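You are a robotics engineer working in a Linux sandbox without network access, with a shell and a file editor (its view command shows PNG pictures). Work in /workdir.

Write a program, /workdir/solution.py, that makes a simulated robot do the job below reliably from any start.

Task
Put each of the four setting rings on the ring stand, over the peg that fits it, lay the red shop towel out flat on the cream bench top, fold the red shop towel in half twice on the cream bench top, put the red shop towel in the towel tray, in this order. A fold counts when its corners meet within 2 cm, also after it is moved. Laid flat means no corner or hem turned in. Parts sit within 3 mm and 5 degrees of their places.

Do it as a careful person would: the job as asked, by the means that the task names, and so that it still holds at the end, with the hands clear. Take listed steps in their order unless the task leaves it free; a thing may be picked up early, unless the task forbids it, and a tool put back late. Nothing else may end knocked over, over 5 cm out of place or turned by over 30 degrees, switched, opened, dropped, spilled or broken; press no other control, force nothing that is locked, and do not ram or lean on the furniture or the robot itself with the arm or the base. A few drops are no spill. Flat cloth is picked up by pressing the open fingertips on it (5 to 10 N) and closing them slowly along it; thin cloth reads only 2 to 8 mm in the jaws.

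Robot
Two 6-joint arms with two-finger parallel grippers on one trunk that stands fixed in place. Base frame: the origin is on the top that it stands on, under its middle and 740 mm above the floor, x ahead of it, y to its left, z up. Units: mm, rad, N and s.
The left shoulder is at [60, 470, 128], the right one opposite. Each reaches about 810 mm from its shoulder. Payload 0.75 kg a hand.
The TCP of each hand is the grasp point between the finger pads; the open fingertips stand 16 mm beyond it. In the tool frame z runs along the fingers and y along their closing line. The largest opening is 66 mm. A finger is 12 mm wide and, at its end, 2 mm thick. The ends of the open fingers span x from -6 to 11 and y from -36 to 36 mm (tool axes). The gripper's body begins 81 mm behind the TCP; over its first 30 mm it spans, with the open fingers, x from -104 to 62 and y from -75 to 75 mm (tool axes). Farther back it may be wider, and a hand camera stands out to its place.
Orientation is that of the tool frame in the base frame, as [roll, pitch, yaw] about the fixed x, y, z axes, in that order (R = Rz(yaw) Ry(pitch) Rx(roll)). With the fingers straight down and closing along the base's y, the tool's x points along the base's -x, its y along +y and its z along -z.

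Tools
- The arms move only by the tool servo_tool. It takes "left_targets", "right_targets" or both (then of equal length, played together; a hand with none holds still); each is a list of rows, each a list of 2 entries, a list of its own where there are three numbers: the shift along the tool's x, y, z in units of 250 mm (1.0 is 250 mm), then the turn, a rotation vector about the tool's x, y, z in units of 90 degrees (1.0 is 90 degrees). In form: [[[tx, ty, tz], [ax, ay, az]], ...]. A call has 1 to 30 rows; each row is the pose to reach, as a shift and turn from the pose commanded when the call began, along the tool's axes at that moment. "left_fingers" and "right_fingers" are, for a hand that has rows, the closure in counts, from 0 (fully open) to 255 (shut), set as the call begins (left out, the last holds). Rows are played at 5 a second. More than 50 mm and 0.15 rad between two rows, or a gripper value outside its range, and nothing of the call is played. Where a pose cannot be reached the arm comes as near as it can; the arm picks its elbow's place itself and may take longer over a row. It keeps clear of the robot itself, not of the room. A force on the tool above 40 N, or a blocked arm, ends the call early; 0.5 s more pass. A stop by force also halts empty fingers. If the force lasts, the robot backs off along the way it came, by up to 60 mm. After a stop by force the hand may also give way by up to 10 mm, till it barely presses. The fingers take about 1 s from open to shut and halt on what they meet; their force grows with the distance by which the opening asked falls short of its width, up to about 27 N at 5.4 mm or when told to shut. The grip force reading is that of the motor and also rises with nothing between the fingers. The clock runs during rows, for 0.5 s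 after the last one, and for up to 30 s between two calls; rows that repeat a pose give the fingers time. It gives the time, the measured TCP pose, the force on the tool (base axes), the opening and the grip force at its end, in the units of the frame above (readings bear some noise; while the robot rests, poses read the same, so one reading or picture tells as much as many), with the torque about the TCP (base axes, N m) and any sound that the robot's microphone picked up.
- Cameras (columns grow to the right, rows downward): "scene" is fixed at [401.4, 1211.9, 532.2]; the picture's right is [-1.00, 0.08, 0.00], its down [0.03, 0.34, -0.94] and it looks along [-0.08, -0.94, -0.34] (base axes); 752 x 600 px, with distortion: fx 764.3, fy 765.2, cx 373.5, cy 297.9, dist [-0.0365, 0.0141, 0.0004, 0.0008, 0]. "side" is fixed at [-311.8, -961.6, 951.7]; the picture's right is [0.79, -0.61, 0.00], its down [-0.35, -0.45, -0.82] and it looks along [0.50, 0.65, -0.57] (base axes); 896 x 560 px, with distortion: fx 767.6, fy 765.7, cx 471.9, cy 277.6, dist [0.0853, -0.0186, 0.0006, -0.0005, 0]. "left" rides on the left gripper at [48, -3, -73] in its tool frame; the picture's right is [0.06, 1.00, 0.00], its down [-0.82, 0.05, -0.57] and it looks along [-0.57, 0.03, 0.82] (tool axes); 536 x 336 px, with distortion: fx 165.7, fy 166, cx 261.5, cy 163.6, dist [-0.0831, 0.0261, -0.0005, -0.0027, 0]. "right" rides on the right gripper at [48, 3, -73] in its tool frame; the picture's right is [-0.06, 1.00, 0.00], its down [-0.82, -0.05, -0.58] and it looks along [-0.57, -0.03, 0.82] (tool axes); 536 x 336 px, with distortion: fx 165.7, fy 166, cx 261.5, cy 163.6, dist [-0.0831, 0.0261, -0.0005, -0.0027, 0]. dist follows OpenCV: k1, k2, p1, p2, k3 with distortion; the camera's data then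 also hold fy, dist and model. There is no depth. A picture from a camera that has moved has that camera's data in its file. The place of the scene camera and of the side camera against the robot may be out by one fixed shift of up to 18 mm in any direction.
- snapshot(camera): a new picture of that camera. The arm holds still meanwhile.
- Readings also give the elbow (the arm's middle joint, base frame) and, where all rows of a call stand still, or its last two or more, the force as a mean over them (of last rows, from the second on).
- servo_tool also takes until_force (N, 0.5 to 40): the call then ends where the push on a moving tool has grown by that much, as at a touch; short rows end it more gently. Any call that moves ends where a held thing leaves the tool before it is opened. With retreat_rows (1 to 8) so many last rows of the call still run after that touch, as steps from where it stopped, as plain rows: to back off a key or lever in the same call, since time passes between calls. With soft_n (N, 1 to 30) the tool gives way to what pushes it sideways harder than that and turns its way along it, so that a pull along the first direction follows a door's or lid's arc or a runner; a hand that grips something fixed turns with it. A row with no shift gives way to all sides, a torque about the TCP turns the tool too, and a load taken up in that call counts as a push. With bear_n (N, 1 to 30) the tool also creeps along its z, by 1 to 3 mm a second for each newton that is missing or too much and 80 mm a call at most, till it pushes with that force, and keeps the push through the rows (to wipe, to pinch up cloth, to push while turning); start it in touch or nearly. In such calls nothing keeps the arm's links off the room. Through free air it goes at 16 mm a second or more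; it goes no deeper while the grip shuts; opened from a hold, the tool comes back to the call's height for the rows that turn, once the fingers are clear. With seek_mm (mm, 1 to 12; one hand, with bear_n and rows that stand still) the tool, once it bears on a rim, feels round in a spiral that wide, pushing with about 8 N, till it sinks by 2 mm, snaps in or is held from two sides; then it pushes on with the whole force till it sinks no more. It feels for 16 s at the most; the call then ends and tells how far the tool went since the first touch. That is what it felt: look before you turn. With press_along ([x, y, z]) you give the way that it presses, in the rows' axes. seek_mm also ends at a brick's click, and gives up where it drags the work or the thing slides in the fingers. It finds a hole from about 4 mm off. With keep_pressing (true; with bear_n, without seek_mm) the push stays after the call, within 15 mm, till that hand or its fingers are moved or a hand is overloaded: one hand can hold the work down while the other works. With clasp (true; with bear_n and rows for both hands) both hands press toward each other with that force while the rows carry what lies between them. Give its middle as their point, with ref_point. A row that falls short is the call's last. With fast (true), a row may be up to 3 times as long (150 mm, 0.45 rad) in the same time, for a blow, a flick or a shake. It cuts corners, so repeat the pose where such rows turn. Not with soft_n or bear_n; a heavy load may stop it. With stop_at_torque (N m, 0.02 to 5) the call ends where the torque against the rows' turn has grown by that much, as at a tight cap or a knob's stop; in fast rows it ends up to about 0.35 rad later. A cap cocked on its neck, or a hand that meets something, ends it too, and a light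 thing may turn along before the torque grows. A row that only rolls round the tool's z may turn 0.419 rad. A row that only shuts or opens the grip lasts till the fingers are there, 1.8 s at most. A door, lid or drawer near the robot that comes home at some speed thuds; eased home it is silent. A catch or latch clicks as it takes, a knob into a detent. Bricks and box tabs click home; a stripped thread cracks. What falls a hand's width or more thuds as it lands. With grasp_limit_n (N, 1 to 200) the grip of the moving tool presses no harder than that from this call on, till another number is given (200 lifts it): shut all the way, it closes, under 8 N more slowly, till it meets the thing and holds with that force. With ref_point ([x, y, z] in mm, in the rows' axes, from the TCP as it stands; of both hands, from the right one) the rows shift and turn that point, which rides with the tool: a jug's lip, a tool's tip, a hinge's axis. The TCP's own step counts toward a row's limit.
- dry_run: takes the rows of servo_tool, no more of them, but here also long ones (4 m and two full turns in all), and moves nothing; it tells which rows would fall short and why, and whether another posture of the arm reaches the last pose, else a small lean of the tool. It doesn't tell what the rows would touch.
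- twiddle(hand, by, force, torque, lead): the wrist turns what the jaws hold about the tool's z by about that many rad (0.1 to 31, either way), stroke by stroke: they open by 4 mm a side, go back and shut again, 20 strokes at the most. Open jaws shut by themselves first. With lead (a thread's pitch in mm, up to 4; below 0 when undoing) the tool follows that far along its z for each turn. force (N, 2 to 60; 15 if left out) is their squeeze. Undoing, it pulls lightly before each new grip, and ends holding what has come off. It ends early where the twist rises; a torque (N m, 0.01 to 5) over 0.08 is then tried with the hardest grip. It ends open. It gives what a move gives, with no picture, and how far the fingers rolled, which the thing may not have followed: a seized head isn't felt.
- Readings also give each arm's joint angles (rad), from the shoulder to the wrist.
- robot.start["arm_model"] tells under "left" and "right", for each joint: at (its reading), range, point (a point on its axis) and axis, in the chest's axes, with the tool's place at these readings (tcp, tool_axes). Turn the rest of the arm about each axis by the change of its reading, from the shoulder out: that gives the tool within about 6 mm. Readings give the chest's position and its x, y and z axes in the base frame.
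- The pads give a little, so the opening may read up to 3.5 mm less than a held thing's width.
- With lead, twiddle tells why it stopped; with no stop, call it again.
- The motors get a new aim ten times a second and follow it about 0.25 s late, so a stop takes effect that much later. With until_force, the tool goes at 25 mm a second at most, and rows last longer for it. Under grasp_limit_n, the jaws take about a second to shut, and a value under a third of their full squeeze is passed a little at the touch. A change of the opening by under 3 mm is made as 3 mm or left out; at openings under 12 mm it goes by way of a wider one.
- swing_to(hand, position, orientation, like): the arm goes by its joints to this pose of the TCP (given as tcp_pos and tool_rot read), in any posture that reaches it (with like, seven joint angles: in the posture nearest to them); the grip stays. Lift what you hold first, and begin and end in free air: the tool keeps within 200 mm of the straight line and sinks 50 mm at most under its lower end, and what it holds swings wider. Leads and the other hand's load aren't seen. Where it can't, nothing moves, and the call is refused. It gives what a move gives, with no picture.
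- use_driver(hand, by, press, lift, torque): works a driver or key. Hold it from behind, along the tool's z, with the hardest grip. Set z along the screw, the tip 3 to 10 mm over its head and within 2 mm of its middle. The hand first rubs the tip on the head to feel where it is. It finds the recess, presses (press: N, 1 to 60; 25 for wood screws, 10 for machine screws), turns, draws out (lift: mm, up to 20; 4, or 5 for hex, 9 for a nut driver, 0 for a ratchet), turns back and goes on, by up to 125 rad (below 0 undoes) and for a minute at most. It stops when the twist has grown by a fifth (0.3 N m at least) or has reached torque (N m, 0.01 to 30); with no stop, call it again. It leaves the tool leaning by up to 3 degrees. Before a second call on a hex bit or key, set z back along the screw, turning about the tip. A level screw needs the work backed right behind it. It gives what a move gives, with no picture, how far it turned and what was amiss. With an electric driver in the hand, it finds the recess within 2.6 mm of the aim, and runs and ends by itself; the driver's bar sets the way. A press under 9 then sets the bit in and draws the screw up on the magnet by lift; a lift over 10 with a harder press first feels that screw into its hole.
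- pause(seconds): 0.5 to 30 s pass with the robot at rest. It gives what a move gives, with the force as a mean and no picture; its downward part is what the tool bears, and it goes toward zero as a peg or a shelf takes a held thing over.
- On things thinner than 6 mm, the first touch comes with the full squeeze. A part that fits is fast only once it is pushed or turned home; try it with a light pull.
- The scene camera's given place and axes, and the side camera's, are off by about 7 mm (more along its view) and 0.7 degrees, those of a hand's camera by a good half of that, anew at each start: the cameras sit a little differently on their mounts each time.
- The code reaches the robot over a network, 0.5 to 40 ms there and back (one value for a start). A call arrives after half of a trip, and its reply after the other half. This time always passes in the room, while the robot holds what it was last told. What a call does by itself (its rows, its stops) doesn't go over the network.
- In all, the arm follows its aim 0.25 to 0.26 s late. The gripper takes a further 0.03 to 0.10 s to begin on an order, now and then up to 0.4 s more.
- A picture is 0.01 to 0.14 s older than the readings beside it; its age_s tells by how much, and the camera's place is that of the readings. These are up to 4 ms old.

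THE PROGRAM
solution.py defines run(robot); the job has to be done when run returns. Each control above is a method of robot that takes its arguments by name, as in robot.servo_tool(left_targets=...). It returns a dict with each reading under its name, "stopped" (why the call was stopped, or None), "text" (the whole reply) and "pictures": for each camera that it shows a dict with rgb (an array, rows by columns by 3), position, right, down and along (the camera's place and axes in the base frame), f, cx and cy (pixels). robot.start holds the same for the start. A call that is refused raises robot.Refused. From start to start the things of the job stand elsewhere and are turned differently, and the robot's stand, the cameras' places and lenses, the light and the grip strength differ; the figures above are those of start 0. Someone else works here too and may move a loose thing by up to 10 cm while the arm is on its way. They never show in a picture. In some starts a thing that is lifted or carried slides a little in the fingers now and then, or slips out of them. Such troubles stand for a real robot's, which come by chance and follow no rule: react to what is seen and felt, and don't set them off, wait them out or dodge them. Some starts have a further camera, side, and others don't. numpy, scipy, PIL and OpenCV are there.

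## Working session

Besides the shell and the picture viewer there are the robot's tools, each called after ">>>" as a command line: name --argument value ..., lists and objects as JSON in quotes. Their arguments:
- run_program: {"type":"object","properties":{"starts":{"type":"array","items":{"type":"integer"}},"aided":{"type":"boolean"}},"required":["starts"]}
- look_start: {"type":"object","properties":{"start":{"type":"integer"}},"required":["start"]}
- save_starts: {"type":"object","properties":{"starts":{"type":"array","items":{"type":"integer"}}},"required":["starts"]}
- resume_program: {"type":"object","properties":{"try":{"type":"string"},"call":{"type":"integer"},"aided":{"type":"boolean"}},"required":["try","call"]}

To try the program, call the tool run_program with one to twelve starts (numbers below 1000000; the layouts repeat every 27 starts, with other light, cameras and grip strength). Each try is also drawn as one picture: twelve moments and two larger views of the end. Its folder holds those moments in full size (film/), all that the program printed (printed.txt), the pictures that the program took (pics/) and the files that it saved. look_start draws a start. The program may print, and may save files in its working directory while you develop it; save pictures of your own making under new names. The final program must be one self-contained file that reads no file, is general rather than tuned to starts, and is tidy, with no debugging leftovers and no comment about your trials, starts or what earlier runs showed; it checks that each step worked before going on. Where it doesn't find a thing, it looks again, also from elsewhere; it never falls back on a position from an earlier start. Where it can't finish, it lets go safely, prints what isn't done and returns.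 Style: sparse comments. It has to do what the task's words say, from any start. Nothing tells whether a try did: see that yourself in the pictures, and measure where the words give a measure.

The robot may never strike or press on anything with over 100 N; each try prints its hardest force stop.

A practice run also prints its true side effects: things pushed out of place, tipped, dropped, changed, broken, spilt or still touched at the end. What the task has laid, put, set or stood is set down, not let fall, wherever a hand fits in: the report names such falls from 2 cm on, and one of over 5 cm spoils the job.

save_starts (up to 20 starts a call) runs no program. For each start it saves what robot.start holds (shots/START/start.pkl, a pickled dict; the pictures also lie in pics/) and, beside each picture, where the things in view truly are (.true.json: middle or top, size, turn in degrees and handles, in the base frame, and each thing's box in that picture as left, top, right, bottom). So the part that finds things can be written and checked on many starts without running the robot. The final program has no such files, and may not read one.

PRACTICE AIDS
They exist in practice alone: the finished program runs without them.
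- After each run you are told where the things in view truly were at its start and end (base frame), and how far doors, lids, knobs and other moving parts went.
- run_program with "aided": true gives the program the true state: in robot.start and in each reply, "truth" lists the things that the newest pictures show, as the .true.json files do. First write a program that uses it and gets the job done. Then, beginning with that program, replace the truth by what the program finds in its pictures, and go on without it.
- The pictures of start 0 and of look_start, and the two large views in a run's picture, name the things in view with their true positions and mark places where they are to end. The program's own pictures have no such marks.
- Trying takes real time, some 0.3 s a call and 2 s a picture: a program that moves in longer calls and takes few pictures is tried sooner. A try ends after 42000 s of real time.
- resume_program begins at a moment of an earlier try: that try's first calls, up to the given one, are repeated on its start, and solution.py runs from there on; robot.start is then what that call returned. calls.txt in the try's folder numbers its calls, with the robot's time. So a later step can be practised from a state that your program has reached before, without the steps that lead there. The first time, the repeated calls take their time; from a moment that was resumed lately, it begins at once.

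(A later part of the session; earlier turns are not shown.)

```bash
cd /workdir; ls; ls src dev runs; wc -l src/*; cat src/a_core.py
```

```text
dev
pics
runs
shots
solution.py
src
start0
dev:
__pycache__
build.py
dbg.py
fit.py
fit2.py
lay.py
layouts.py
lib.py
mont.py
off.py
play.py
play2.py
see.sh
sfm.py
sol.py
t1.py
t2.py
t3.py
t4.py
t5.py
t6.py
t7.py
t8.py
vis.py
x_c1.py
x_c10.py
x_c11.py
x_c12.py
x_c2.py
x_c3.py
x_c4.py
x_c5.py
x_c6.py
x_c7.py
x_c8.py
x_c9.py
x_cal.py
x_set.py
xlib.py

runs:
003_start0
004_start0
004_start18
004_start2
004_start7
005_start0
005_start1
005_start10
005_start15
005_start2
005_start3
005_start4
005_start5
005_start6
005_start7
005_start8
005_start9
006_start0
007_start10
008_start10
009_start10
010_start10
011_start10
012_start10
013_start10
014_start10
015_start10
016_start10
017_start10
018_start10

src:
a_core.py
b_calib.py
c_scene.py
  494 src/a_core.py
  120 src/b_calib.py
  274 src/c_scene.py
  888 total
"""Rings onto their pegs, then spread, fold and stow the shop towel."""
import itertools

import cv2
import numpy as np
from scipy.optimize import least_squares
from scipy.spatial.transform import Rotation

cv2.setNumThreads(1)

HANDS = ("left", "right")
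JOINTS = [0, 1, 3, 4, 5, 6]
UP = np.array([0.0, 0.0, 1.0])
OPEN = 66.0
TIP = 16.0


class Trouble(Exception):
    """A step did not work out."""


# ---------------------------------------------------------------- geometry

def rot(v):
    return cv2.Rodrigues(np.asarray(v, float))[0]


def rot_y(a):
    c, s = np.cos(a), np.sin(a)
    return np.array([[c, 0, s], [0, 1, 0], [-s, 0, c]])


def rot_z(a):
    c, s = np.cos(a), np.sin(a)
    return np.array([[c, -s, 0], [s, c, 0], [0, 0, 1]])


def turn_of(R):
    return Rotation.from_matrix(R).as_rotvec()


def pose(p, R):
    T = np.eye(4)
    T[:3, :3], T[:3, 3] = R, p
    return T


def invert(T):
    return pose(-T[:3, :3].T @ T[:3, 3], T[:3, :3].T)


def carry(T, points):
    return np.asarray(points, float) @ T[:3, :3].T + T[:3, 3]


def shifted(T, d):
    return pose(T[:3, 3] + d, T[:3, :3])


def blend(A, B, t):
    R = A[:3, :3] @ rot(t * turn_of(A[:3, :3].T @ B[:3, :3]))
    return pose(A[:3, 3] + t * (B[:3, 3] - A[:3, 3]), R)


def gap(A, B):
    """Distance and angle between two poses."""
    c = (np.sum(A[:3, :3] * B[:3, :3]) - 1) / 2
    return norm(A[:3, 3] - B[:3, 3]), np.arccos(np.clip(c, -1, 1))


def norm(v):
    return np.linalg.norm(v, axis=-1)


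def unit(v):
    v = np.asarray(v, float)
    return v / np.maximum(norm(v), 1e-9)[..., None]


def way(a):
    return np.stack([np.cos(a), np.sin(a)], -1)


def bearing(v):
    return np.arctan2(v[..., 1], v[..., 0])


def wrap(a):
    return (a + np.pi) % (2 * np.pi) - np.pi


def across(v):
    return np.stack([-v[..., 1], v[..., 0]], -1)


def at(xy, z):
    xy = np.asarray(xy, float)[..., :2]
    return np.concatenate([xy, np.broadcast_to(z, xy.shape[:-1])[..., None]], -1)


def frame(place):
    """The pose of a thing that stands at (x, y, turn)."""
    return pose(at(place, 0.0), rot_z(place[2]))


def compass(n):
    return way(np.arange(n) * 2 * np.pi / n)


def attitude(heading, lean=0.0, toward=None):
    """Fingers down, camera facing `heading`, fingers leaning by `lean` to `toward`."""
    toward = heading if toward is None else toward
    return rot_z(toward) @ rot_y(-lean) @ rot_z(heading - toward) @ np.diag([-1.0, 1.0, -1.0])


# ---------------------------------------------------------------- arms

class Arm:
    """Kinematics of one arm, its calibration and what it was last told."""

    def __init__(self, name, start):
        model = start["arm_model"][name]
        points = np.array(model["point"])[JOINTS]
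        q = np.array(model["at"])[JOINTS]
        self.name = name
        self.limits = np.array(model["range"])[JOINTS]
        self.sign = np.sign(model["axis"][0][2])
        self.shoulder = points[1] + start["chest position"]
        self.upper = (rot_z(self.sign * q[0]) @ rot_y(q[1])).T @ (points[2] - points[1]) * [1, 0, 1]
        self.fore = norm(points[4] - points[2])
        self.hand = norm(np.array(model["tcp"]) - points[4])
        self.offset = np.zeros(6)
        self.mount_given = None
        self.mount_error = np.eye(4)
        self.read(start)
        self.forget_command()

    def read(self, reply):
        R = Rotation.from_euler("xyz", reply[self.name + "_tool_rot"]).as_matrix()
        self.reading = pose(reply[self.name + "_tcp_pos"], R)
        self.q = self.joints(self.reading)
        self.force = np.array(reply.get(self.name + "_mean force", reply[self.name + "_contact_force"]))
        self.width = reply[self.name + "_gripper_width"]

    def forget_command(self):
        self.command = self.q - (self.play(self.q, 1) + self.play(self.q, -1)) / 2
        self.in_step = False

    def tool(self, q):
        base = rot_z(self.sign * q[0])
        elbow = base @ rot_y(q[1] + q[2])
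        R = elbow @ rot_z(self.sign * q[3]) @ rot_y(q[4]) @ rot_z(self.sign * q[5])
        p = self.shoulder + base @ rot_y(q[1]) @ self.upper + elbow[:, 2] * self.fore + R[:, 2] * self.hand
        return pose(p, R)

    def joints(self, T):
        w = T[:3, 3] - self.hand * T[:3, 2] - self.shoulder
        a, b, d = norm(self.upper), self.fore, norm(w)
        crank = np.arctan2(self.upper[0], self.upper[2])
        bend = np.arccos(np.clip((d * d - a * a - b * b) / (2 * a * b), -1, 1))
        slope = np.arctan2(np.hypot(w[0], w[1]), w[2]) - np.arctan2(b * np.sin(bend), a + b * np.cos(bend))
        swing = np.arctan2(w[1], w[0])
        R = (rot_z(swing) @ rot_y(slope + bend)).T @ T[:3, :3]
        roll, pitch = np.arctan2(R[1, 2], R[0, 2]), np.arccos(np.clip(R[2, 2], -1, 1))
        spin = np.arctan2(R[2, 1], -R[2, 0])
        return np.array([self.sign * swing, slope - crank, bend + crank, self.sign * roll, pitch, self.sign * spin])

    def reaches(self, T, stretch=586.0):
        if not 170 < norm(T[:3, 3] - self.hand * T[:3, 2] - self.shoulder) < stretch:
            return False
        q = self.joints(T)
        inside = np.all(q > self.limits[:, 0] + 0.1) and np.all(q < self.limits[:, 1] - [0.1, 0.05, 0.1, 0.1, 0.1, 0.15])
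        return bool(inside and q[4] > 0.3 and abs(q[3]) < 1.9)

    def play(self, q, direction):
        """How far each joint stays off its command after moving that way."""
        out = norm((rot_y(q[1]) @ self.upper + rot_y(q[1] + q[2])[:, 2] * self.fore)[:1])
        rising = np.array([-3.0, 2.0, -1.0, -3.0, -4.0, -4.0])
        falling = np.array([3.0, 0.085 * out, 16.0, 3.0, 4.0, 4.0])
        return np.where(np.asarray(direction) > 0, rising, falling) / 1000

    @property
    def true(self):
        return self.tool(self.q + self.offset)

    @property
    def mount(self):
        return self.mount_given @ self.mount_error

    def outward(self, p):
        return bearing(np.asarray(p, float)[:2] - self.shoulder[:2])

    def span(self, p):
        return norm(np.asarray(p, float)[..., :2] - self.shoulder[:2])


class Rig:
    """Moves and pictures, all in calibrated poses."""

    def __init__(self, robot):
        self.robot = robot
        self.arms = {h: Arm(h, robot.start) for h in HANDS}
        self.stopped = None
        for h, arm in self.arms.items():
            arm.mount_given = invert(arm.reading) @ View(robot.start["pictures"][h]).T

    def call(self, tool, **arguments):
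        reply = getattr(self.robot, tool)(**arguments)
        for arm in self.arms.values():
            arm.read(reply)
        self.stopped = reply["stopped"]
        return reply

    def pause(self, seconds=0.5):
        self.call("pause", seconds=seconds)

    def look(self, hand):
        view = View(self.robot.snapshot(camera=hand)["pictures"][hand])
        view.arm = arm = self.arms[hand]
        view.q = arm.joints(view.T @ invert(arm.mount_given))
        view.width = arm.width
        view.place()
        dbg_view(view)  #DBG
        return view

    def send(self, paths, widths=None, **options):
        """Play joint commands as rows."""
        rows = max(len(p) for p in paths.values())
        paths = {h: list(p) + [p[-1]] * (rows - len(p)) for h, p in paths.items()}
        for first in range(0, rows, 30):
            arguments = dict(options)
            for h, path in paths.items():
                arm = self.arms[h]
                back = invert(arm.tool(arm.command))
                steps = [back @ arm.tool(q) for q in path[first:first + 30]]
                arguments[h + "_targets"] = [
                    [(D[:3, 3] / 250).tolist(), (turn_of(D[:3, :3]) / (np.pi / 2)).tolist()] for D in steps]
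                if widths and h in widths:
                    arguments[h + "_fingers"] = int(round(255 * (1 - np.clip(widths[h] / OPEN, 0, 1))))
            self.call("servo_tool", **arguments)
            for h, path in paths.items():
                self.arms[h].command = path[first:first + 30][-1]
                if self.stopped or "bear_n" in options:
                    self.arms[h].forget_command()
            if self.stopped and "seek_mm" not in options:
                raise Trouble(self.stopped)

    def follow(self, paths, rest=1, **options):
        """Follow true joint paths, leading each joint by its play."""
        commands = {}
        for h, path in paths.items():
            arm = self.arms[h]
            last, lag, commands[h] = arm.q, arm.q - arm.command, []
            for q in path:
                q = q - arm.offset
                step = q - last
                room = np.minimum(4 * np.abs(step), 0.02)
                lag = lag + np.clip(arm.play(q, step) - lag, -room, room)
                commands[h].append(q - lag)
                last = q
            commands[h] += commands[h][-1:] * rest
        self.send(self.within_row_limits(commands), **options)

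    def within_row_limits(self, commands):
        rows = max(len(p) for p in commands.values())
        paths = {h: [self.arms[h].command] + p + p[-1:] * (rows - len(p)) for h, p in commands.items()}
        out = {h: [] for h in paths}
        for k in range(rows):
            gaps = [gap(self.arms[h].tool(p[k]), self.arms[h].tool(p[k + 1])) for h, p in paths.items()]
            n = int(max(max(d / 47, a / 0.14) for d, a in gaps)) + 1
            for h, p in paths.items():
                out[h] += [p[k] + (p[k + 1] - p[k]) * (i + 1) / n for i in range(n)]
        return out

    def move(self, goals, step=30.0, **options):
        """Straight moves through one pose or a list of poses a hand, the hands in time."""
        goals = {h: [self.arms[h].true] + (g if isinstance(g, list) else [g]) for h, g in goals.items()}
        paths = {h: [] for h in goals}
        for k in range(len(next(iter(goals.values()))) - 1):
            gaps = [gap(g[k], g[k + 1]) for g in goals.values()]
            n = int(max(max(d / step, a / 0.11) for d, a in gaps)) + 1
            for h, g in goals.items():
                paths[h] += [self.arms[h].joints(blend(g[k], g[k + 1], (i + 1) / n)) for i in range(n)]
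        self.follow(paths, **options)

    def travel(self, goals, floor=0.0, step=42.0, **options):
        """Go by the joints, rising to `floor` first and coming down from it last."""
        routes = {}
        for h, goal in goals.items():
            arm = self.arms[h]
            routes[h] = [arm.true, self.raised(arm, arm.true, floor), self.raised(arm, goal, floor), goal]
        if not all(self.arms[h].in_step for h in goals):
            self.move({h: r[1] for h, r in routes.items()})
            for h in goals:
                self.get_in_step(h)
                routes[h][0] = routes[h][1] = self.arms[h].true
        paths = {h: [] for h in goals}
        for k in range(3):
            ends = {h: [self.arms[h].joints(T) for T in r[k:k + 2]] for h, r in routes.items()}
            size = max(max(gap(r[k], r[k + 1])[0] / step, np.abs(ends[h][1] - ends[h][0]).max() / 0.125)
                       for h, r in routes.items())
            n = int(np.ceil(size - 0.05))
            for h, (a, b) in ends.items():
                for i in range(n):
                    t = (i + 1) / n
                    on_line = self.arms[h].joints(blend(routes[h][k], routes[h][k + 1], t))
                    paths[h].append(a + (b - a) * t if k == 1 else on_line)
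        if not next(iter(paths.values())):
            paths = {h: [self.arms[h].joints(goal)] for h, goal in goals.items()}
        self.follow(paths, **options)

    @staticmethod
    def raised(arm, T, z):
        """The pose lifted to height z, drawn toward the shoulder as far as reach demands."""
        if T[2, 3] >= z:
            return T
        T = pose(at(T[:3, 3], z), T[:3, :3])
        for _ in range(40):
            if norm(T[:3, 3] - arm.hand * T[:3, 2] - arm.shoulder) < 590:
                break
            T = shifted(T, -5 * at(way(arm.outward(T[:3, 3])), 0))
        return T

    def get_in_step(self, hand, goal=None):
        """Rows count from the commanded pose, which only an absolute move makes known."""
        arm = self.arms[hand]
        if goal is None and arm.in_step:
            return
        q = arm.command
        if goal is not None:
            q = arm.joints(goal) - arm.offset
            q = q - arm.play(q, q - arm.q)
        T = arm.tool(q)
        try:
            self.call("swing_to", hand=hand, position=T[:3, 3].tolist(), like=np.insert(q, 2, 0.0).tolist(),
                      orientation=Rotation.from_matrix(T[:3, :3]).as_euler("xyz").tolist())
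        except self.robot.Refused:
            dbg('swing refused')  #DBG
            return None if goal is None else self.move({hand: goal}, step=10)
        arm.command, arm.in_step = q, True
        if self.stopped:
            arm.forget_command()
            raise Trouble(self.stopped)

    def settle(self, goals, within=1.5, tries=3):
        """Creep up on poses in free air, joint by joint, despite their play."""
        for _ in range(tries):
            commands = {}
            for h, goal in goals.items():
                arm = self.arms[h]
                d, a = gap(arm.true, goal)
                if d < within and a < 0.012 * max(1.0, within):
                    continue
                miss = arm.joints(goal) - arm.offset - arm.q
                lag, edge = arm.q - arm.command, arm.play(arm.q, miss)
                lead = np.where(miss > 0, np.minimum(lag, edge + 0.002), np.maximum(lag, edge - 0.002))
                lever = np.array([450, 450, 380, 200, 200, 60])
                q = np.where(np.abs(miss) * lever > 0.3 * within, arm.q + miss - lead, arm.command)
                commands[h] = [(arm.command + q) / 2, q, q]
            if not commands:
                break
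            self.send(self.within_row_limits(commands))

    def grip(self, widths, rows=5, **options):
        self.send({h: [self.arms[h].command] * rows for h in widths}, widths, **options)


# ---------------------------------------------------------------- pictures

class View:
    """One picture with its camera."""

    def __init__(self, picture):
        self.rgb = np.ascontiguousarray(picture["rgb"])
        self.K = np.array([[picture["f"], 0, picture["cx"]],
                           [0, picture.get("fy", picture["f"]), picture["cy"]], [0, 0, 1.0]])
        self.dist = np.array(picture.get("dist", np.zeros(5)), float)
        u, _, v = np.linalg.svd(np.array([picture["right"], picture["down"], picture["along"]], float).T)
        self.T = pose(picture["position"], u @ v)
        self.arm = self.q = self.width = self.tool = self.bench = None

    def place(self):
        self.tool = self.arm.tool(self.q + self.arm.offset)
        self.T = self.tool @ self.arm.mount

    @property
    def eye(self):
        return self.T[:3, 3]

    def project(self, points):
        c = (np.asarray(points, np.float32) - self.eye.astype(np.float32)) @ self.T[:3, :3].astype(np.float32)
        z = np.maximum(c[..., 2], 1e-3)
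        x, y = c[..., 0] / z, c[..., 1] / z
        lost = (x * x + y * y > 6) | (z < 1)
        x, y = np.where(lost, 0, x), np.where(lost, 0, y)
        r = x * x + y * y
        k1, k2, p1, p2, k3 = self.dist.tolist()
        g = 1 + r * (k1 + r * (k2 + r * k3))
        u = (x * g + 2 * p1 * x * y + p2 * (r + 2 * x * x)) * float(self.K[0, 0]) + float(self.K[0, 2])
        v = (y * g + p1 * (r + 2 * y * y) + 2 * p2 * x * y) * float(self.K[1, 1]) + float(self.K[1, 2])
        return np.stack([np.where(lost, -999, u), np.where(lost, -999, v)], -1)

    def rays(self, pixels):
        pixels = np.asarray(pixels, float)
        n = cv2.undistortPointsIter(pixels.reshape(-1, 1, 2), self.K, self.dist, None, None, (3, 20, 1e-6))
        return at(n.reshape(pixels.shape), 1.0) @ self.T[:3, :3].T

    def hit(self, pixels, z=0.0):
        d = self.rays(pixels)
        return self.eye + d * ((z - self.eye[2]) / np.minimum(d[..., 2], -1e-3))[..., None]

    def sample(self, image, points, outside=0):
        uv = self.project(points)
        flat = uv if uv.ndim == 3 else uv.reshape(1, -1, 2)
        out = cv2.remap(image, flat, None, cv2.INTER_LINEAR, borderValue=(outside,) * 4)
        return out.reshape(uv.shape[:-1] + image.shape[2:])

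    def grain(self, points):
        """Size on the bench of one pixel, in mm."""
        depth = np.abs((points - self.eye) @ self.T[:3, 2])
        return depth / self.K[0, 0] * np.sqrt(depth / self.eye[2])

    def tones(self, blur=0.7):
        """Log brightness, redness and blueness against the bench's own colour."""
        log = np.log(cv2.GaussianBlur(self.rgb.astype(np.float32), (0, 0), blur) + 6)
        tone = np.stack([log.mean(2), log[..., 0] - log[..., 1], log[..., 2] - log[..., 1]], -1)
        if self.bench is None:
            t = tone[::4, ::4].reshape(-1, 3)
            h, w = tone.shape[:2]
            p = self.hit(np.stack(np.meshgrid(np.arange(0, w, 4), np.arange(0, h, 4)), -1).reshape(-1, 2))
            pale = (np.abs(t[:, 1]) < 0.25) & (np.abs(t[:, 2] + 0.15) < 0.35) & (t[:, 0] > np.log(60))
            near = pale & (p[:, 0] > 0) & (p[:, 0] < 660) & (np.abs(p[:, 1]) < 530)
            chosen = t[near] if near.sum() > 100 else t[pale] if pale.any() else t
            self.bench = np.median(chosen, 0)
        return tone - self.bench

    def unhidden(self, blur=0.7):
        """The tones, unknown where the robot hides the scene."""
        tone = self.tones(blur)
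        light, red, blue = np.moveaxis(self.tones(1.3), -1, 0)
        dark = (np.abs(red) < 0.2) & (np.abs(blue) < 0.35) & ((light < -1.25) | (light < -0.6) & (blue > 0.045))
        labels = cv2.connectedComponents(dark.astype(np.uint8))[1]
        rim = np.unique(np.r_[labels[0], labels[-1], labels[:, 0], labels[:, -1]])
        tone[grow(grow(np.isin(labels, rim[rim > 0]), 6), -3)] = np.nan
        return tone

    def cover(self, points):
        """Mask of the hull of some points in the picture."""
        hull = cv2.convexHull(np.round(self.project(points)).astype(np.int32).reshape(-1, 2))
        return cv2.fillConvexPoly(np.zeros(self.rgb.shape[:2], np.uint8), hull, 1) > 0


class Grid:
    """A regular raster over the bench; rows run along x and columns along y."""

    def __init__(self, low, high, cell):
        self.low, self.cell = np.array(low, float), cell
        axes = [np.arange(a, b, cell, dtype=np.float32) for a, b in zip(low, high)]
        self.xy = np.stack(np.meshgrid(*axes, indexing="ij"), -1)
        self.shape = self.xy.shape[:2]

    def points(self, z=0.0):
        return at(self.xy, z).astype(np.float32)

    def place(self, index):
        return self.low + np.asarray(index, float) * self.cell

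    def value(self, image, xy, outside=0):
        index = ((np.asarray(xy)[..., 1::-1] - self.low[::-1]) / self.cell).astype(np.float32)
        flat = index if index.ndim == 3 else index.reshape(1, -1, 2)
        out = cv2.remap(np.asarray(image, np.float32), flat, None, cv2.INTER_LINEAR, borderValue=(outside,) * 4)
        return out.reshape(index.shape[:-1] + image.shape[2:])

    def polygon(self, corners):
        mask = np.zeros(self.shape, np.uint8)
        index = (np.asarray(corners)[:, 1::-1] - self.low[::-1]) / self.cell
        return cv2.fillPoly(mask, [np.round(index * 16).astype(np.int32)], 1, shift=4) > 0


def blur(image, sigma):
    return cv2.GaussianBlur(np.asarray(image, np.float32), (0, 0), sigma)


def grow(mask, radius):
    """Dilate, or erode for a negative radius."""
    disc = cv2.getStructuringElement(cv2.MORPH_ELLIPSE, (2 * abs(radius) + 1,) * 2)
    return (cv2.dilate if radius > 0 else cv2.erode)(mask.astype(np.uint8), disc) > 0


def largest(mask):
    n, labels, stats, _ = cv2.connectedComponentsWithStats(mask.astype(np.uint8))
    return labels == 1 + np.argmax(stats[1:, cv2.CC_STAT_AREA]) if n > 1 else mask
```

```bash
cd /workdir; cat src/b_calib.py; cat src/c_scene.py
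```

```text
# ---------------------------------------------------------------- self-calibration

# TCP (y as for the left arm), heading, lean and the way of the lean
SURVEY = [((330, 500, 270), 0.0, 0.0, 0.0), ((490, 440, 250), -0.1, 0.2, -0.1),
          ((470, 200, 260), 0.0, 0.25, -0.5), ((400, 60, 220), 0.2, 0.35, -0.9),
          ((300, 40, 240), -1.0, 0.2, -1.0), ((260, 150, 320), -1.1, -0.2, -1.1),
          ((230, 120, 170), -2.3, 0.0, 0.0), ((330, 130, 150), -0.6, 0.35, -2.0),
          ((340, 200, 190), 1.0, 0.2, 0.8), ((250, 260, 280), 0.0, -0.1, 0.0)]


def speckle(view, grid):
    """The bench's fine pattern as seen from above, and where it is seen."""
    tone = view.tones(1.2)
    light = tone[..., 0]
    slope = np.hypot(cv2.Sobel(light, cv2.CV_32F, 1, 0), cv2.Sobel(light, cv2.CV_32F, 0, 1)) / 8
    bare = (norm(tone[..., 1:]) < 0.09) & (light > -0.75) & (slope < 0.022) & (view.rgb.max(2) < 252)
    points = grid.points()
    layers = np.dstack([blur(np.log(view.rgb.mean(2) + 5), 0.6), grow(bare, -2)]).astype(np.float32)
    top = view.sample(layers, points)
    seen = ((top[..., 1] > 0.99) & (view.grain(points) < 4)).astype(np.float32)

    def mean(image, sigma):
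        return blur(image * seen, sigma) / (blur(seen, sigma) + 1e-6)

    band = (mean(top[..., 0], 1.0) - mean(top[..., 0], 3.5)) * seen
    return np.clip(band / (np.sqrt(mean(band * band, 7)) + 1e-3), -2.5, 2.5), seen


def match_speckle(first, second, search, half=16, stride=18):
    """Raster indices of patches of one top view and of their matches in another."""
    (a, seen_a), (b, seen_b) = first, second
    shared = cv2.blur(seen_a * seen_b, (2 * half + 1,) * 2)
    r = half + search
    found = []
    for i, j in np.argwhere(shared[r:-r:stride, r:-r:stride] > 0.65) * stride + r:
        patch = a[i - half:i + half + 1, j - half:j + half + 1]
        score = cv2.matchTemplate(b[i - r:i + r + 1, j - r:j + r + 1], patch, cv2.TM_CCORR) / patch.size
        _, best, _, (x, y) = cv2.minMaxLoc(score)
        if best < 0.3 or not (0 < x < 2 * search and 0 < y < 2 * search):
            continue
        dy, dx = [0.5 * (p - n) / (p - 2 * best + n - 1e-9)
                  for p, n in (score[[y - 1, y + 1], x], score[y, [x - 1, x + 1]])]
        score[max(0, y - 3):y + 4, max(0, x - 3):x + 4] = 0
        if score.max() < 0.8 * best:
            found.append([[i, j], [i + y + dy - search, j + x + dx - search]])
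    return np.array(found).reshape(-1, 2, 2)


def calibrate(arms, views):
    """Fit joint offsets and camera mounts so that all views agree on the bench's pattern."""
    grid = Grid((0, -680), (740, 680), 2.0)
    spread = np.tile([0.04] * 6 + [6.0] * 3 + [0.005] * 3, 2)

    def adopt(x):
        for arm, p in zip(arms.values(), (x * spread).reshape(2, 12)):
            arm.offset, arm.mount_error = p[:6], pose(p[6:9], rot(p[9:]))
        for view in views:
            view.place()

    def misfit(x):
        adopt(x)
        T = np.array([view.T for view in views])
        A, B = T[pairs[:, 0]], T[pairs[:, 1]]
        d = np.einsum("nij,nj->ni", A[:, :3, :3], rays[:, 0])
        p = A[:, :3, 3] - d * (A[:, 2, 3] / d[:, 2])[:, None]
        c = np.einsum("nji,nj->ni", B[:, :3, :3], p - B[:, :3, 3])
        return (c[:, :2] / c[:, 2:] - rays[:, 1, :2]) * views[0].K[0, 0]

    x = np.zeros(24)
    adopt(x)
    for search, scales in ((28, (12, 5, 2)), (14, (4, 1.5)), (4, (1.0, 0.6))):
        tops = [speckle(view, grid) for view in views]
        pairs, rays = [], []
        for i, j in itertools.combinations(range(len(views)), 2):
            for ends in at(grid.place(match_speckle(tops[i], tops[j], search)), 0):
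                c = np.array([carry(invert(views[k].T), p) for k, p in zip((i, j), ends)])
                pairs.append((i, j))
                rays.append(c / c[:, 2:])
        if len(pairs) < 40:
            return False
        pairs, rays = np.array(pairs), np.array(rays)
        for scale in scales:
            for _ in range(2):
                weight = 1 / np.hypot(scale, norm(misfit(x)))[:, None]
                x = least_squares(lambda p: np.r_[(misfit(p) * weight).ravel(), 2 * p], x, max_nfev=3).x
        error = norm(misfit(x))
        dbg('calib', search, len(error), 'median', np.median(error), 'good', np.mean(error < 1.2))  #DBG
    across = np.array([views[i].arm is not views[j].arm for i, j in pairs])
    dbg('across', np.sum(across & (error < 1.2)), (x * spread).reshape(2, 12) * ([1000] * 6 + [1] * 3 + [1000] * 3))  #DBG
    return np.sum(error < 1.2) > 200 and np.sum(across & (error < 1.2)) > 25


def rest_pose(arm):
    return pose(arm.shoulder * [1, 1, 0] + [260, 0, 280], attitude(0.0))


def survey(rig, rise=0.0):
    """Pictures of the whole bench from both hands, one arm at a time."""
    views = []
    rig.travel({h: rest_pose(arm) for h, arm in rig.arms.items()}, floor=200)
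    for hand, arm in rig.arms.items():
        side = np.sign(arm.shoulder[1])
        mounts, taken = [], []
        for (x, y, z), heading, lean, toward in SURVEY:
            goal = pose([x, side * y, z + rise], attitude(side * heading, lean, side * toward))
            rig.travel({hand: goal}, rest=0)
            rig.pause()
            taken.append(rig.look(hand))
            mounts.append(invert(arm.reading) @ arm.tool(taken[-1].q))
        rig.travel({hand: rest_pose(arm)}, rest=0)
        # the mount as given, freed from the readings' noise
        drift = pose(np.median([T[:3, 3] for T in mounts], 0), rot(np.median([turn_of(T[:3, :3]) for T in mounts], 0)))
        arm.mount_given = drift @ arm.mount_given
        for view in taken:
            view.q = arm.joints(arm.tool(view.q) @ invert(drift))
            view.place()
        views += taken
    return views


# ---------------------------------------------------------------- the things on the bench

RINGS = ("tiny", "small", "middle", "large")
OUTER = np.array([16.0, 19.0, 23.0, 27.0])
BORE = np.array([4.0, 7.0, 10.0, 14.0])
PEG_AT = np.array([-92.0, -40.0, 18.0, 84.0])
RING_HIGH, BASE_HIGH, PEG_HIGH, TRAY_HIGH, HEAP_HIGH = 16.0, 20.0, 42.0, 30.0, 85.0
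STAND_HALF = np.array([120.0, 34.0])
TRAY_HALF = np.array([117.5, 117.5])

# weights on the tones that read about 1 on the thing and 0 beside it
STEEL, BRIGHT = np.array([0, -6.0, 6.0]), np.array([1.2, 0, 0])
BROWN, BLUE = np.array([0, 1.6, -1.6]), np.array([0, -0.8, 0.8])


def is_red(tone):
    return tone[..., 1] + tone[..., 2] - np.maximum(tone[..., 2] - 0.15, 0) * 2 > 0.36


def top_view(views, grid, z):
    """The tones at height z, each place from the views that show it best."""
    points = grid.points(z)
    total, weights = 0.0, 1e-12
    for view in views:
        tone = view.sample(view.unhidden(), points, np.nan)
        weight = np.isfinite(tone[..., :1]) / np.maximum(view.grain(points), 0.3)[..., None] ** 6
        total, weights = total + np.nan_to_num(tone) * weight, weights + weight
    return (total / weights).astype(np.float32), weights[..., 0] > 1e-6


def fit_outline(views, outline, place, reaches=(10, 5, 2.5, 2), hide=None):
    """Snap a modelled outline to the edges in the pictures; gives the place and how many points agree."""
    place = np.array(place, float)
    tones = [view.unhidden(0.6) for view in views]
    for view, tone in zip(views, tones):
        if hide is not None:
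            tone[view.cover(hide)] = np.nan
    agree, seen = 0, 1
    for reach in reaches:
        rows, seen = [], 1
        for view, tone in zip(views, tones):
            points, normals, weights = outline(view.eye, place)
            grain = view.grain(points)
            t = np.linspace(-1, 1, 41) * (reach + 1.5 * grain[:, None])
            profile = view.sample(tone, points[:, None] + at(normals, 0)[:, None] * t[..., None], np.nan)
            profile = np.einsum("ntc,nc->nt", profile, weights)
            k = int(np.clip(np.median(grain / (t[:, 1] - t[:, 0])), 1, 10))
            fall = np.nan_to_num(profile[:, :-2 * k] - profile[:, 2 * k:])
            ridge = np.maximum(fall - 0.75 * fall.max(1, keepdims=True), 0) + 1e-9
            offset = np.sum(ridge * t[:, k:-k], 1) / ridge.sum(1)
            visible = np.isfinite(profile[:, 20]) & (grain < 4)
            lever = np.sum(across(points[:, :2] - place[:2]) * normals, 1)
            rows.append(np.c_[normals, lever, offset, 0.3 + 0.35 * grain][visible & (fall.max(1) > 0.25)])
            seen += visible.sum()
        rows = np.vstack(rows)
        if len(rows) < 8:
            return place, 0, 0.0
        step = np.zeros(3)
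        for scale in (reach, reach / 2, reach / 4, reach / 4):
            weight = 1 / rows[:, 4] / np.hypot(1, (rows[:, 3] - rows[:, :3] @ step) / max(scale, 0.7))
            A = rows[:, :3] * weight[:, None]
            step = np.linalg.solve(A.T @ A + np.diag([0.05, 0.05, 100]), A.T @ (rows[:, 3] * weight))
        place = place + step
        agree = np.sum(np.abs(rows[:, 3] - rows[:, :3] @ step) < 1.6 * rows[:, 4] + 0.2)
    return place, agree, agree / seen


def box_outline(eye, place, half, high, weights):
    points, normals = [], []
    for normal in np.round(compass(4)):
        reach = np.abs(across(normal)) @ half - 6
        edge = carry(frame(place), at(normal * half + np.outer(np.arange(-reach, reach, 9), across(normal)), 0))
        normal = frame(place)[:2, :2] @ normal
        points.append(at(edge, 0.0 if (eye - edge[0])[:2] @ normal > 0 else high))
        normals.append(np.tile(normal, (len(edge), 1)))
    points = np.vstack(points)
    return points, np.vstack(normals), np.tile(weights, (len(points), 1))


def tray_outline(eye, place):
    return box_outline(eye, place, TRAY_HALF, TRAY_HIGH, BLUE)


def pegs_of(stand):
    return stand[:2] + np.outer(PEG_AT, way(stand[2]))


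def stand_outline(eye, place, seated=()):
    parts = [box_outline(eye, place, STAND_HALF - 0.7, BASE_HIGH, BROWN)]
    normals = compass(24)
    for i, centre in enumerate(pegs_of(place)):
        radius, high = (OUTER[i], BASE_HIGH + RING_HIGH) if i in seated else (BORE[i], PEG_HIGH - 1)
        facing = (eye[:2] - centre) @ normals.T > radius
        points = at(centre + radius * normals, np.where(facing, BASE_HIGH, high))
        parts.append((points, -normals, np.tile(BROWN, (len(points), 1))))
    return [np.vstack(p) for p in zip(*parts)]


def fit_ring(view, i, centre, reaches=(3, 1.5, 1.5)):
    """Refine the middle of a ring's top face; also gives the share of its edges that is there."""
    normals = compass(36)

    def outline(eye, place):
        points = at(place[:2] + np.vstack([(OUTER[i] - 0.3) * normals, (BORE[i] - 0.3) * normals]), centre[2])
        return points, np.vstack([normals, -normals]), np.repeat([STEEL, BRIGHT], len(normals), 0)

    place, agree, share = fit_outline([view], outline, [centre[0], centre[1], 0.0], reaches)
    return at(place, centre[2]), share * (agree > 15)


def ring_likeness(tone, cell):
    """For each size, how much each place of a top view looks like that ring."""
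    steel = np.clip(tone @ STEEL, 0, 1) * (tone[..., 2] < 0.3) * (tone[..., 0] > -1.2)
    light = np.clip(tone[..., 0], -1.3, 0.1)
    span = np.arange(-int(34 / cell), int(34 / cell) + 1) * cell
    r = np.hypot(*np.meshgrid(span, span))

    def mean(image, inner, outer):
        kernel = np.clip(np.minimum(r - inner, outer - r) / cell + 0.5, 0, 1)
        return cv2.filter2D(image.astype(np.float32), -1, kernel / kernel.sum())

    scores = []
    for outer, bore in zip(OUTER, BORE):
        face = mean(steel, outer - 4, outer - 0.5) - mean(steel, outer + 1, outer + 4.5)
        hole = mean(light, bore + 0.5, bore + 3.5) - mean(light, bore - 3.5, bore - 0.5)
        scores.append(np.sqrt(np.maximum(face, 0) * np.clip(hole / 0.5, 0, 1)) * mean(steel, bore + 2, outer - 2))
    return np.array(scores)


def spot_rings(views, grid, allowed, z=RING_HIGH):
    """Places that look like rings, each with its likeness to the four sizes."""
    tone, seen = top_view(views, grid, z)
    scores = ring_likeness(tone, grid.cell) * (allowed & seen)
    found = []
    for _ in range(6):
        i, j = np.unravel_index(scores.max(0).argmax(), grid.shape)
        if scores[:, i, j].max() < 0.2:
            break
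        near = norm(grid.xy - grid.xy[i, j])
        found.append((at(grid.xy[i, j], z), scores[:, near < 5].max(1)))
        scores[:, near < 28] = 0
    return found


def rectangle_of(grid, mask):
    """Middle, direction of the long side and the two lengths of a blob."""
    (x, y), (a, b), turn = cv2.minAreaRect(grid.xy[mask])
    return np.array([x, y, np.radians(turn) + (0 if a > b else np.pi / 2)]), max(a, b), min(a, b)


def box_gap(points, place, half, high):
    local = np.abs(carry(invert(frame(place)), points)[..., :2]) - half
    return solid_gap(np.concatenate([local, points[..., 2:] - high], -1))


def post_gap(points, centre, radius, high):
    return solid_gap(np.stack([norm(points[..., :2] - centre[:2]) - radius, points[..., 2] - high], -1))


def solid_gap(d):
    return norm(np.maximum(d, 0)) + np.minimum(d.max(-1), 0)


def hand_points(width):
    """Points on the outside of a hand, in its tool frame."""
    points = [(x, side * (width / 2 + y), TIP - s)
              for s in (0, 5, 11, 18, 27, 40, 60, 80) for side in (1, -1)
              for x in (-6 - 0.15 * s, 0, 6 + 0.3 * s) for y in (0, min(2 + 0.42 * s, 34))]
    points += itertools.product((-35, 35), (-75, -38, 0, 38, 75), (-81, -111))
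    points += [(x, y, z) for x, z in ((-70, -85), (-104, -85), (-125, -115), (-100, -140)) for y in (-25, 25)]
    points += itertools.product((48, 66), (-15, 15), (-70, -100))
    points += itertools.product((-40, 40), (-40, 40), (-150, -200))
    return np.array(points, float)


class World:
    """Where things were last seen."""

    def __init__(self, arms):
        self.bases = [arm.shoulder[:2] for arm in arms.values()]
        self.low = self.high = self.tray = self.stand = self.heap = None
        self.rings, self.seated = {}, set()

    def on_bench(self, xy, margin=0.0):
        xy = np.asarray(xy)[..., :2]
        return np.all((xy > self.low + margin) & (xy < self.high - margin), -1)

    def robot_gap(self, points):
        gaps = [post_gap(points, np.zeros(2), 58, 170), post_gap(points, np.zeros(2), 28, 2000)]
        for base in self.bases:
            gaps += [post_gap(points, base, 135, 25), post_gap(points, base, 95, 200)]
        return np.min(gaps, 0)

    def gap(self, points, skip=()):
        """Distance of points from all that stands on or behind the bench."""
        gaps = [self.robot_gap(points), self.high[0] + 15 - points[..., 0]]
        if "tray" not in skip:
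            gaps.append(box_gap(points, self.tray, TRAY_HALF, TRAY_HIGH))
        if "stand" not in skip:
            gaps.append(box_gap(points, self.stand, STAND_HALF, BASE_HIGH))
        for i, peg in enumerate(pegs_of(self.stand)):
            if ("peg", i) not in skip:
                gaps.append(post_gap(points, peg, BORE[i], PEG_HIGH))
            if i in self.seated and ("peg", i) not in skip:
                gaps.append(post_gap(points, peg, OUTER[i], BASE_HIGH + RING_HIGH))
        gaps += [post_gap(points, p, OUTER[i], p[2]) for i, p in self.rings.items() if ("ring", i) not in skip]
        if self.heap is not None and "towel" not in skip:
            gaps += [post_gap(points, p, 14, p[2]) for p in self.heap]
        return np.min(gaps, 0)

    def read(self, views):
        """Find everything in pictures of the whole bench; gives the names of what is missing."""
        grid = Grid((-60, -760), (800, 760), 2.0)
        tone, seen = top_view(views, grid, 0.0)
        bare = seen & (norm(tone[..., 1:]) < 0.06) & (tone[..., 0] > -0.7)
        bare = largest(grow(grow(bare, 4), -9))
        rows, columns = np.flatnonzero(bare.sum(1) > 200), np.flatnonzero(bare.sum(0) > 80)
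        if len(rows) < 200 or len(columns) < 400:
            return ["bench"]
        self.low = grid.place([0, columns[0] - 5])
        self.high = grid.place([rows[-1] + 5, columns[-1] + 5])
        grid = Grid(self.low, self.high, 1.5)
        free = self.robot_gap(grid.points(5.0)) > 0
        tone, _ = top_view(views, grid, BASE_HIGH)
        missing = [name for name, found in (("tray", self.find_tray(views, grid, tone)),
                                            ("stand", self.find_stand(views, grid, tone))) if not found]
        if "stand" not in missing:
            free &= box_gap(grid.points(5.0), self.stand, STAND_HALF, BASE_HIGH) > 0
        self.find_heap(grid, tone)
        self.name_rings(spot_rings(views, grid, free))
        return missing + [RINGS[i] + " ring" for i in range(4) if i not in self.rings and i not in self.seated]

    def find_tray(self, views, grid, tone):
        blue = largest(grow(grow(tone @ BLUE > 0.5, -1), 4))
        if blue.sum() * grid.cell ** 2 < 15000:
            return False
        place, agree, share = fit_outline(views, tray_outline, rectangle_of(grid, blue)[0], (25, 12, 5, 3))
        if share > 0.4:
            self.tray = place
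        return share > 0.4

    def find_stand(self, views, grid, tone):
        brown = largest(grow(grow((tone[..., 1] > 0.17) & (tone[..., 2] < -0.08), 2), -4))
        if brown.sum() * grid.cell ** 2 < 3000:
            return False
        rough = rectangle_of(grid, brown)[0]
        fits = [self.fit_stand(views, rough + [*(shift * way(rough[2])), turn], (14, 7, 3, 2))
                for turn in (0, np.pi) for shift in (0, -25, 25)]
        place, agree, share = max(fits, key=lambda fit: fit[1])
        if share > 0.4:
            self.stand = place
        return share > 0.4

    def fit_stand(self, views, place, reaches, hide=None):
        near = sorted(views, key=lambda view: norm(view.eye - at(place, 0)))[:6]
        return fit_outline(near, lambda eye, p: stand_outline(eye, p, self.seated), place, reaches, hide)

    def find_heap(self, grid, tone):
        """The towel as a set of posts, higher toward its middle."""
        red = largest(grow(is_red(tone), -2))
        self.heap = None
        if red.sum() * grid.cell ** 2 > 4000:
            depth = cv2.distanceTransform(red.astype(np.uint8), cv2.DIST_L2, 5) * grid.cell
            every = np.s_[::int(20 / grid.cell), ::int(20 / grid.cell)]
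            self.heap = at(grid.xy[every], np.minimum(40 + 2 * depth[every], HEAP_HIGH))[red[every]]

    def name_rings(self, found):
        loose = [i for i in range(4) if i not in self.seated]
        found = found + [(None, np.zeros(4))] * len(loose)
        best = max(itertools.permutations(range(len(found)), len(loose)),
                   key=lambda order: sum(found[k][1][i] for i, k in zip(loose, order)))
        self.rings = {i: found[k][0] for i, k in zip(loose, best) if found[k][1][i] > 0.2}
```

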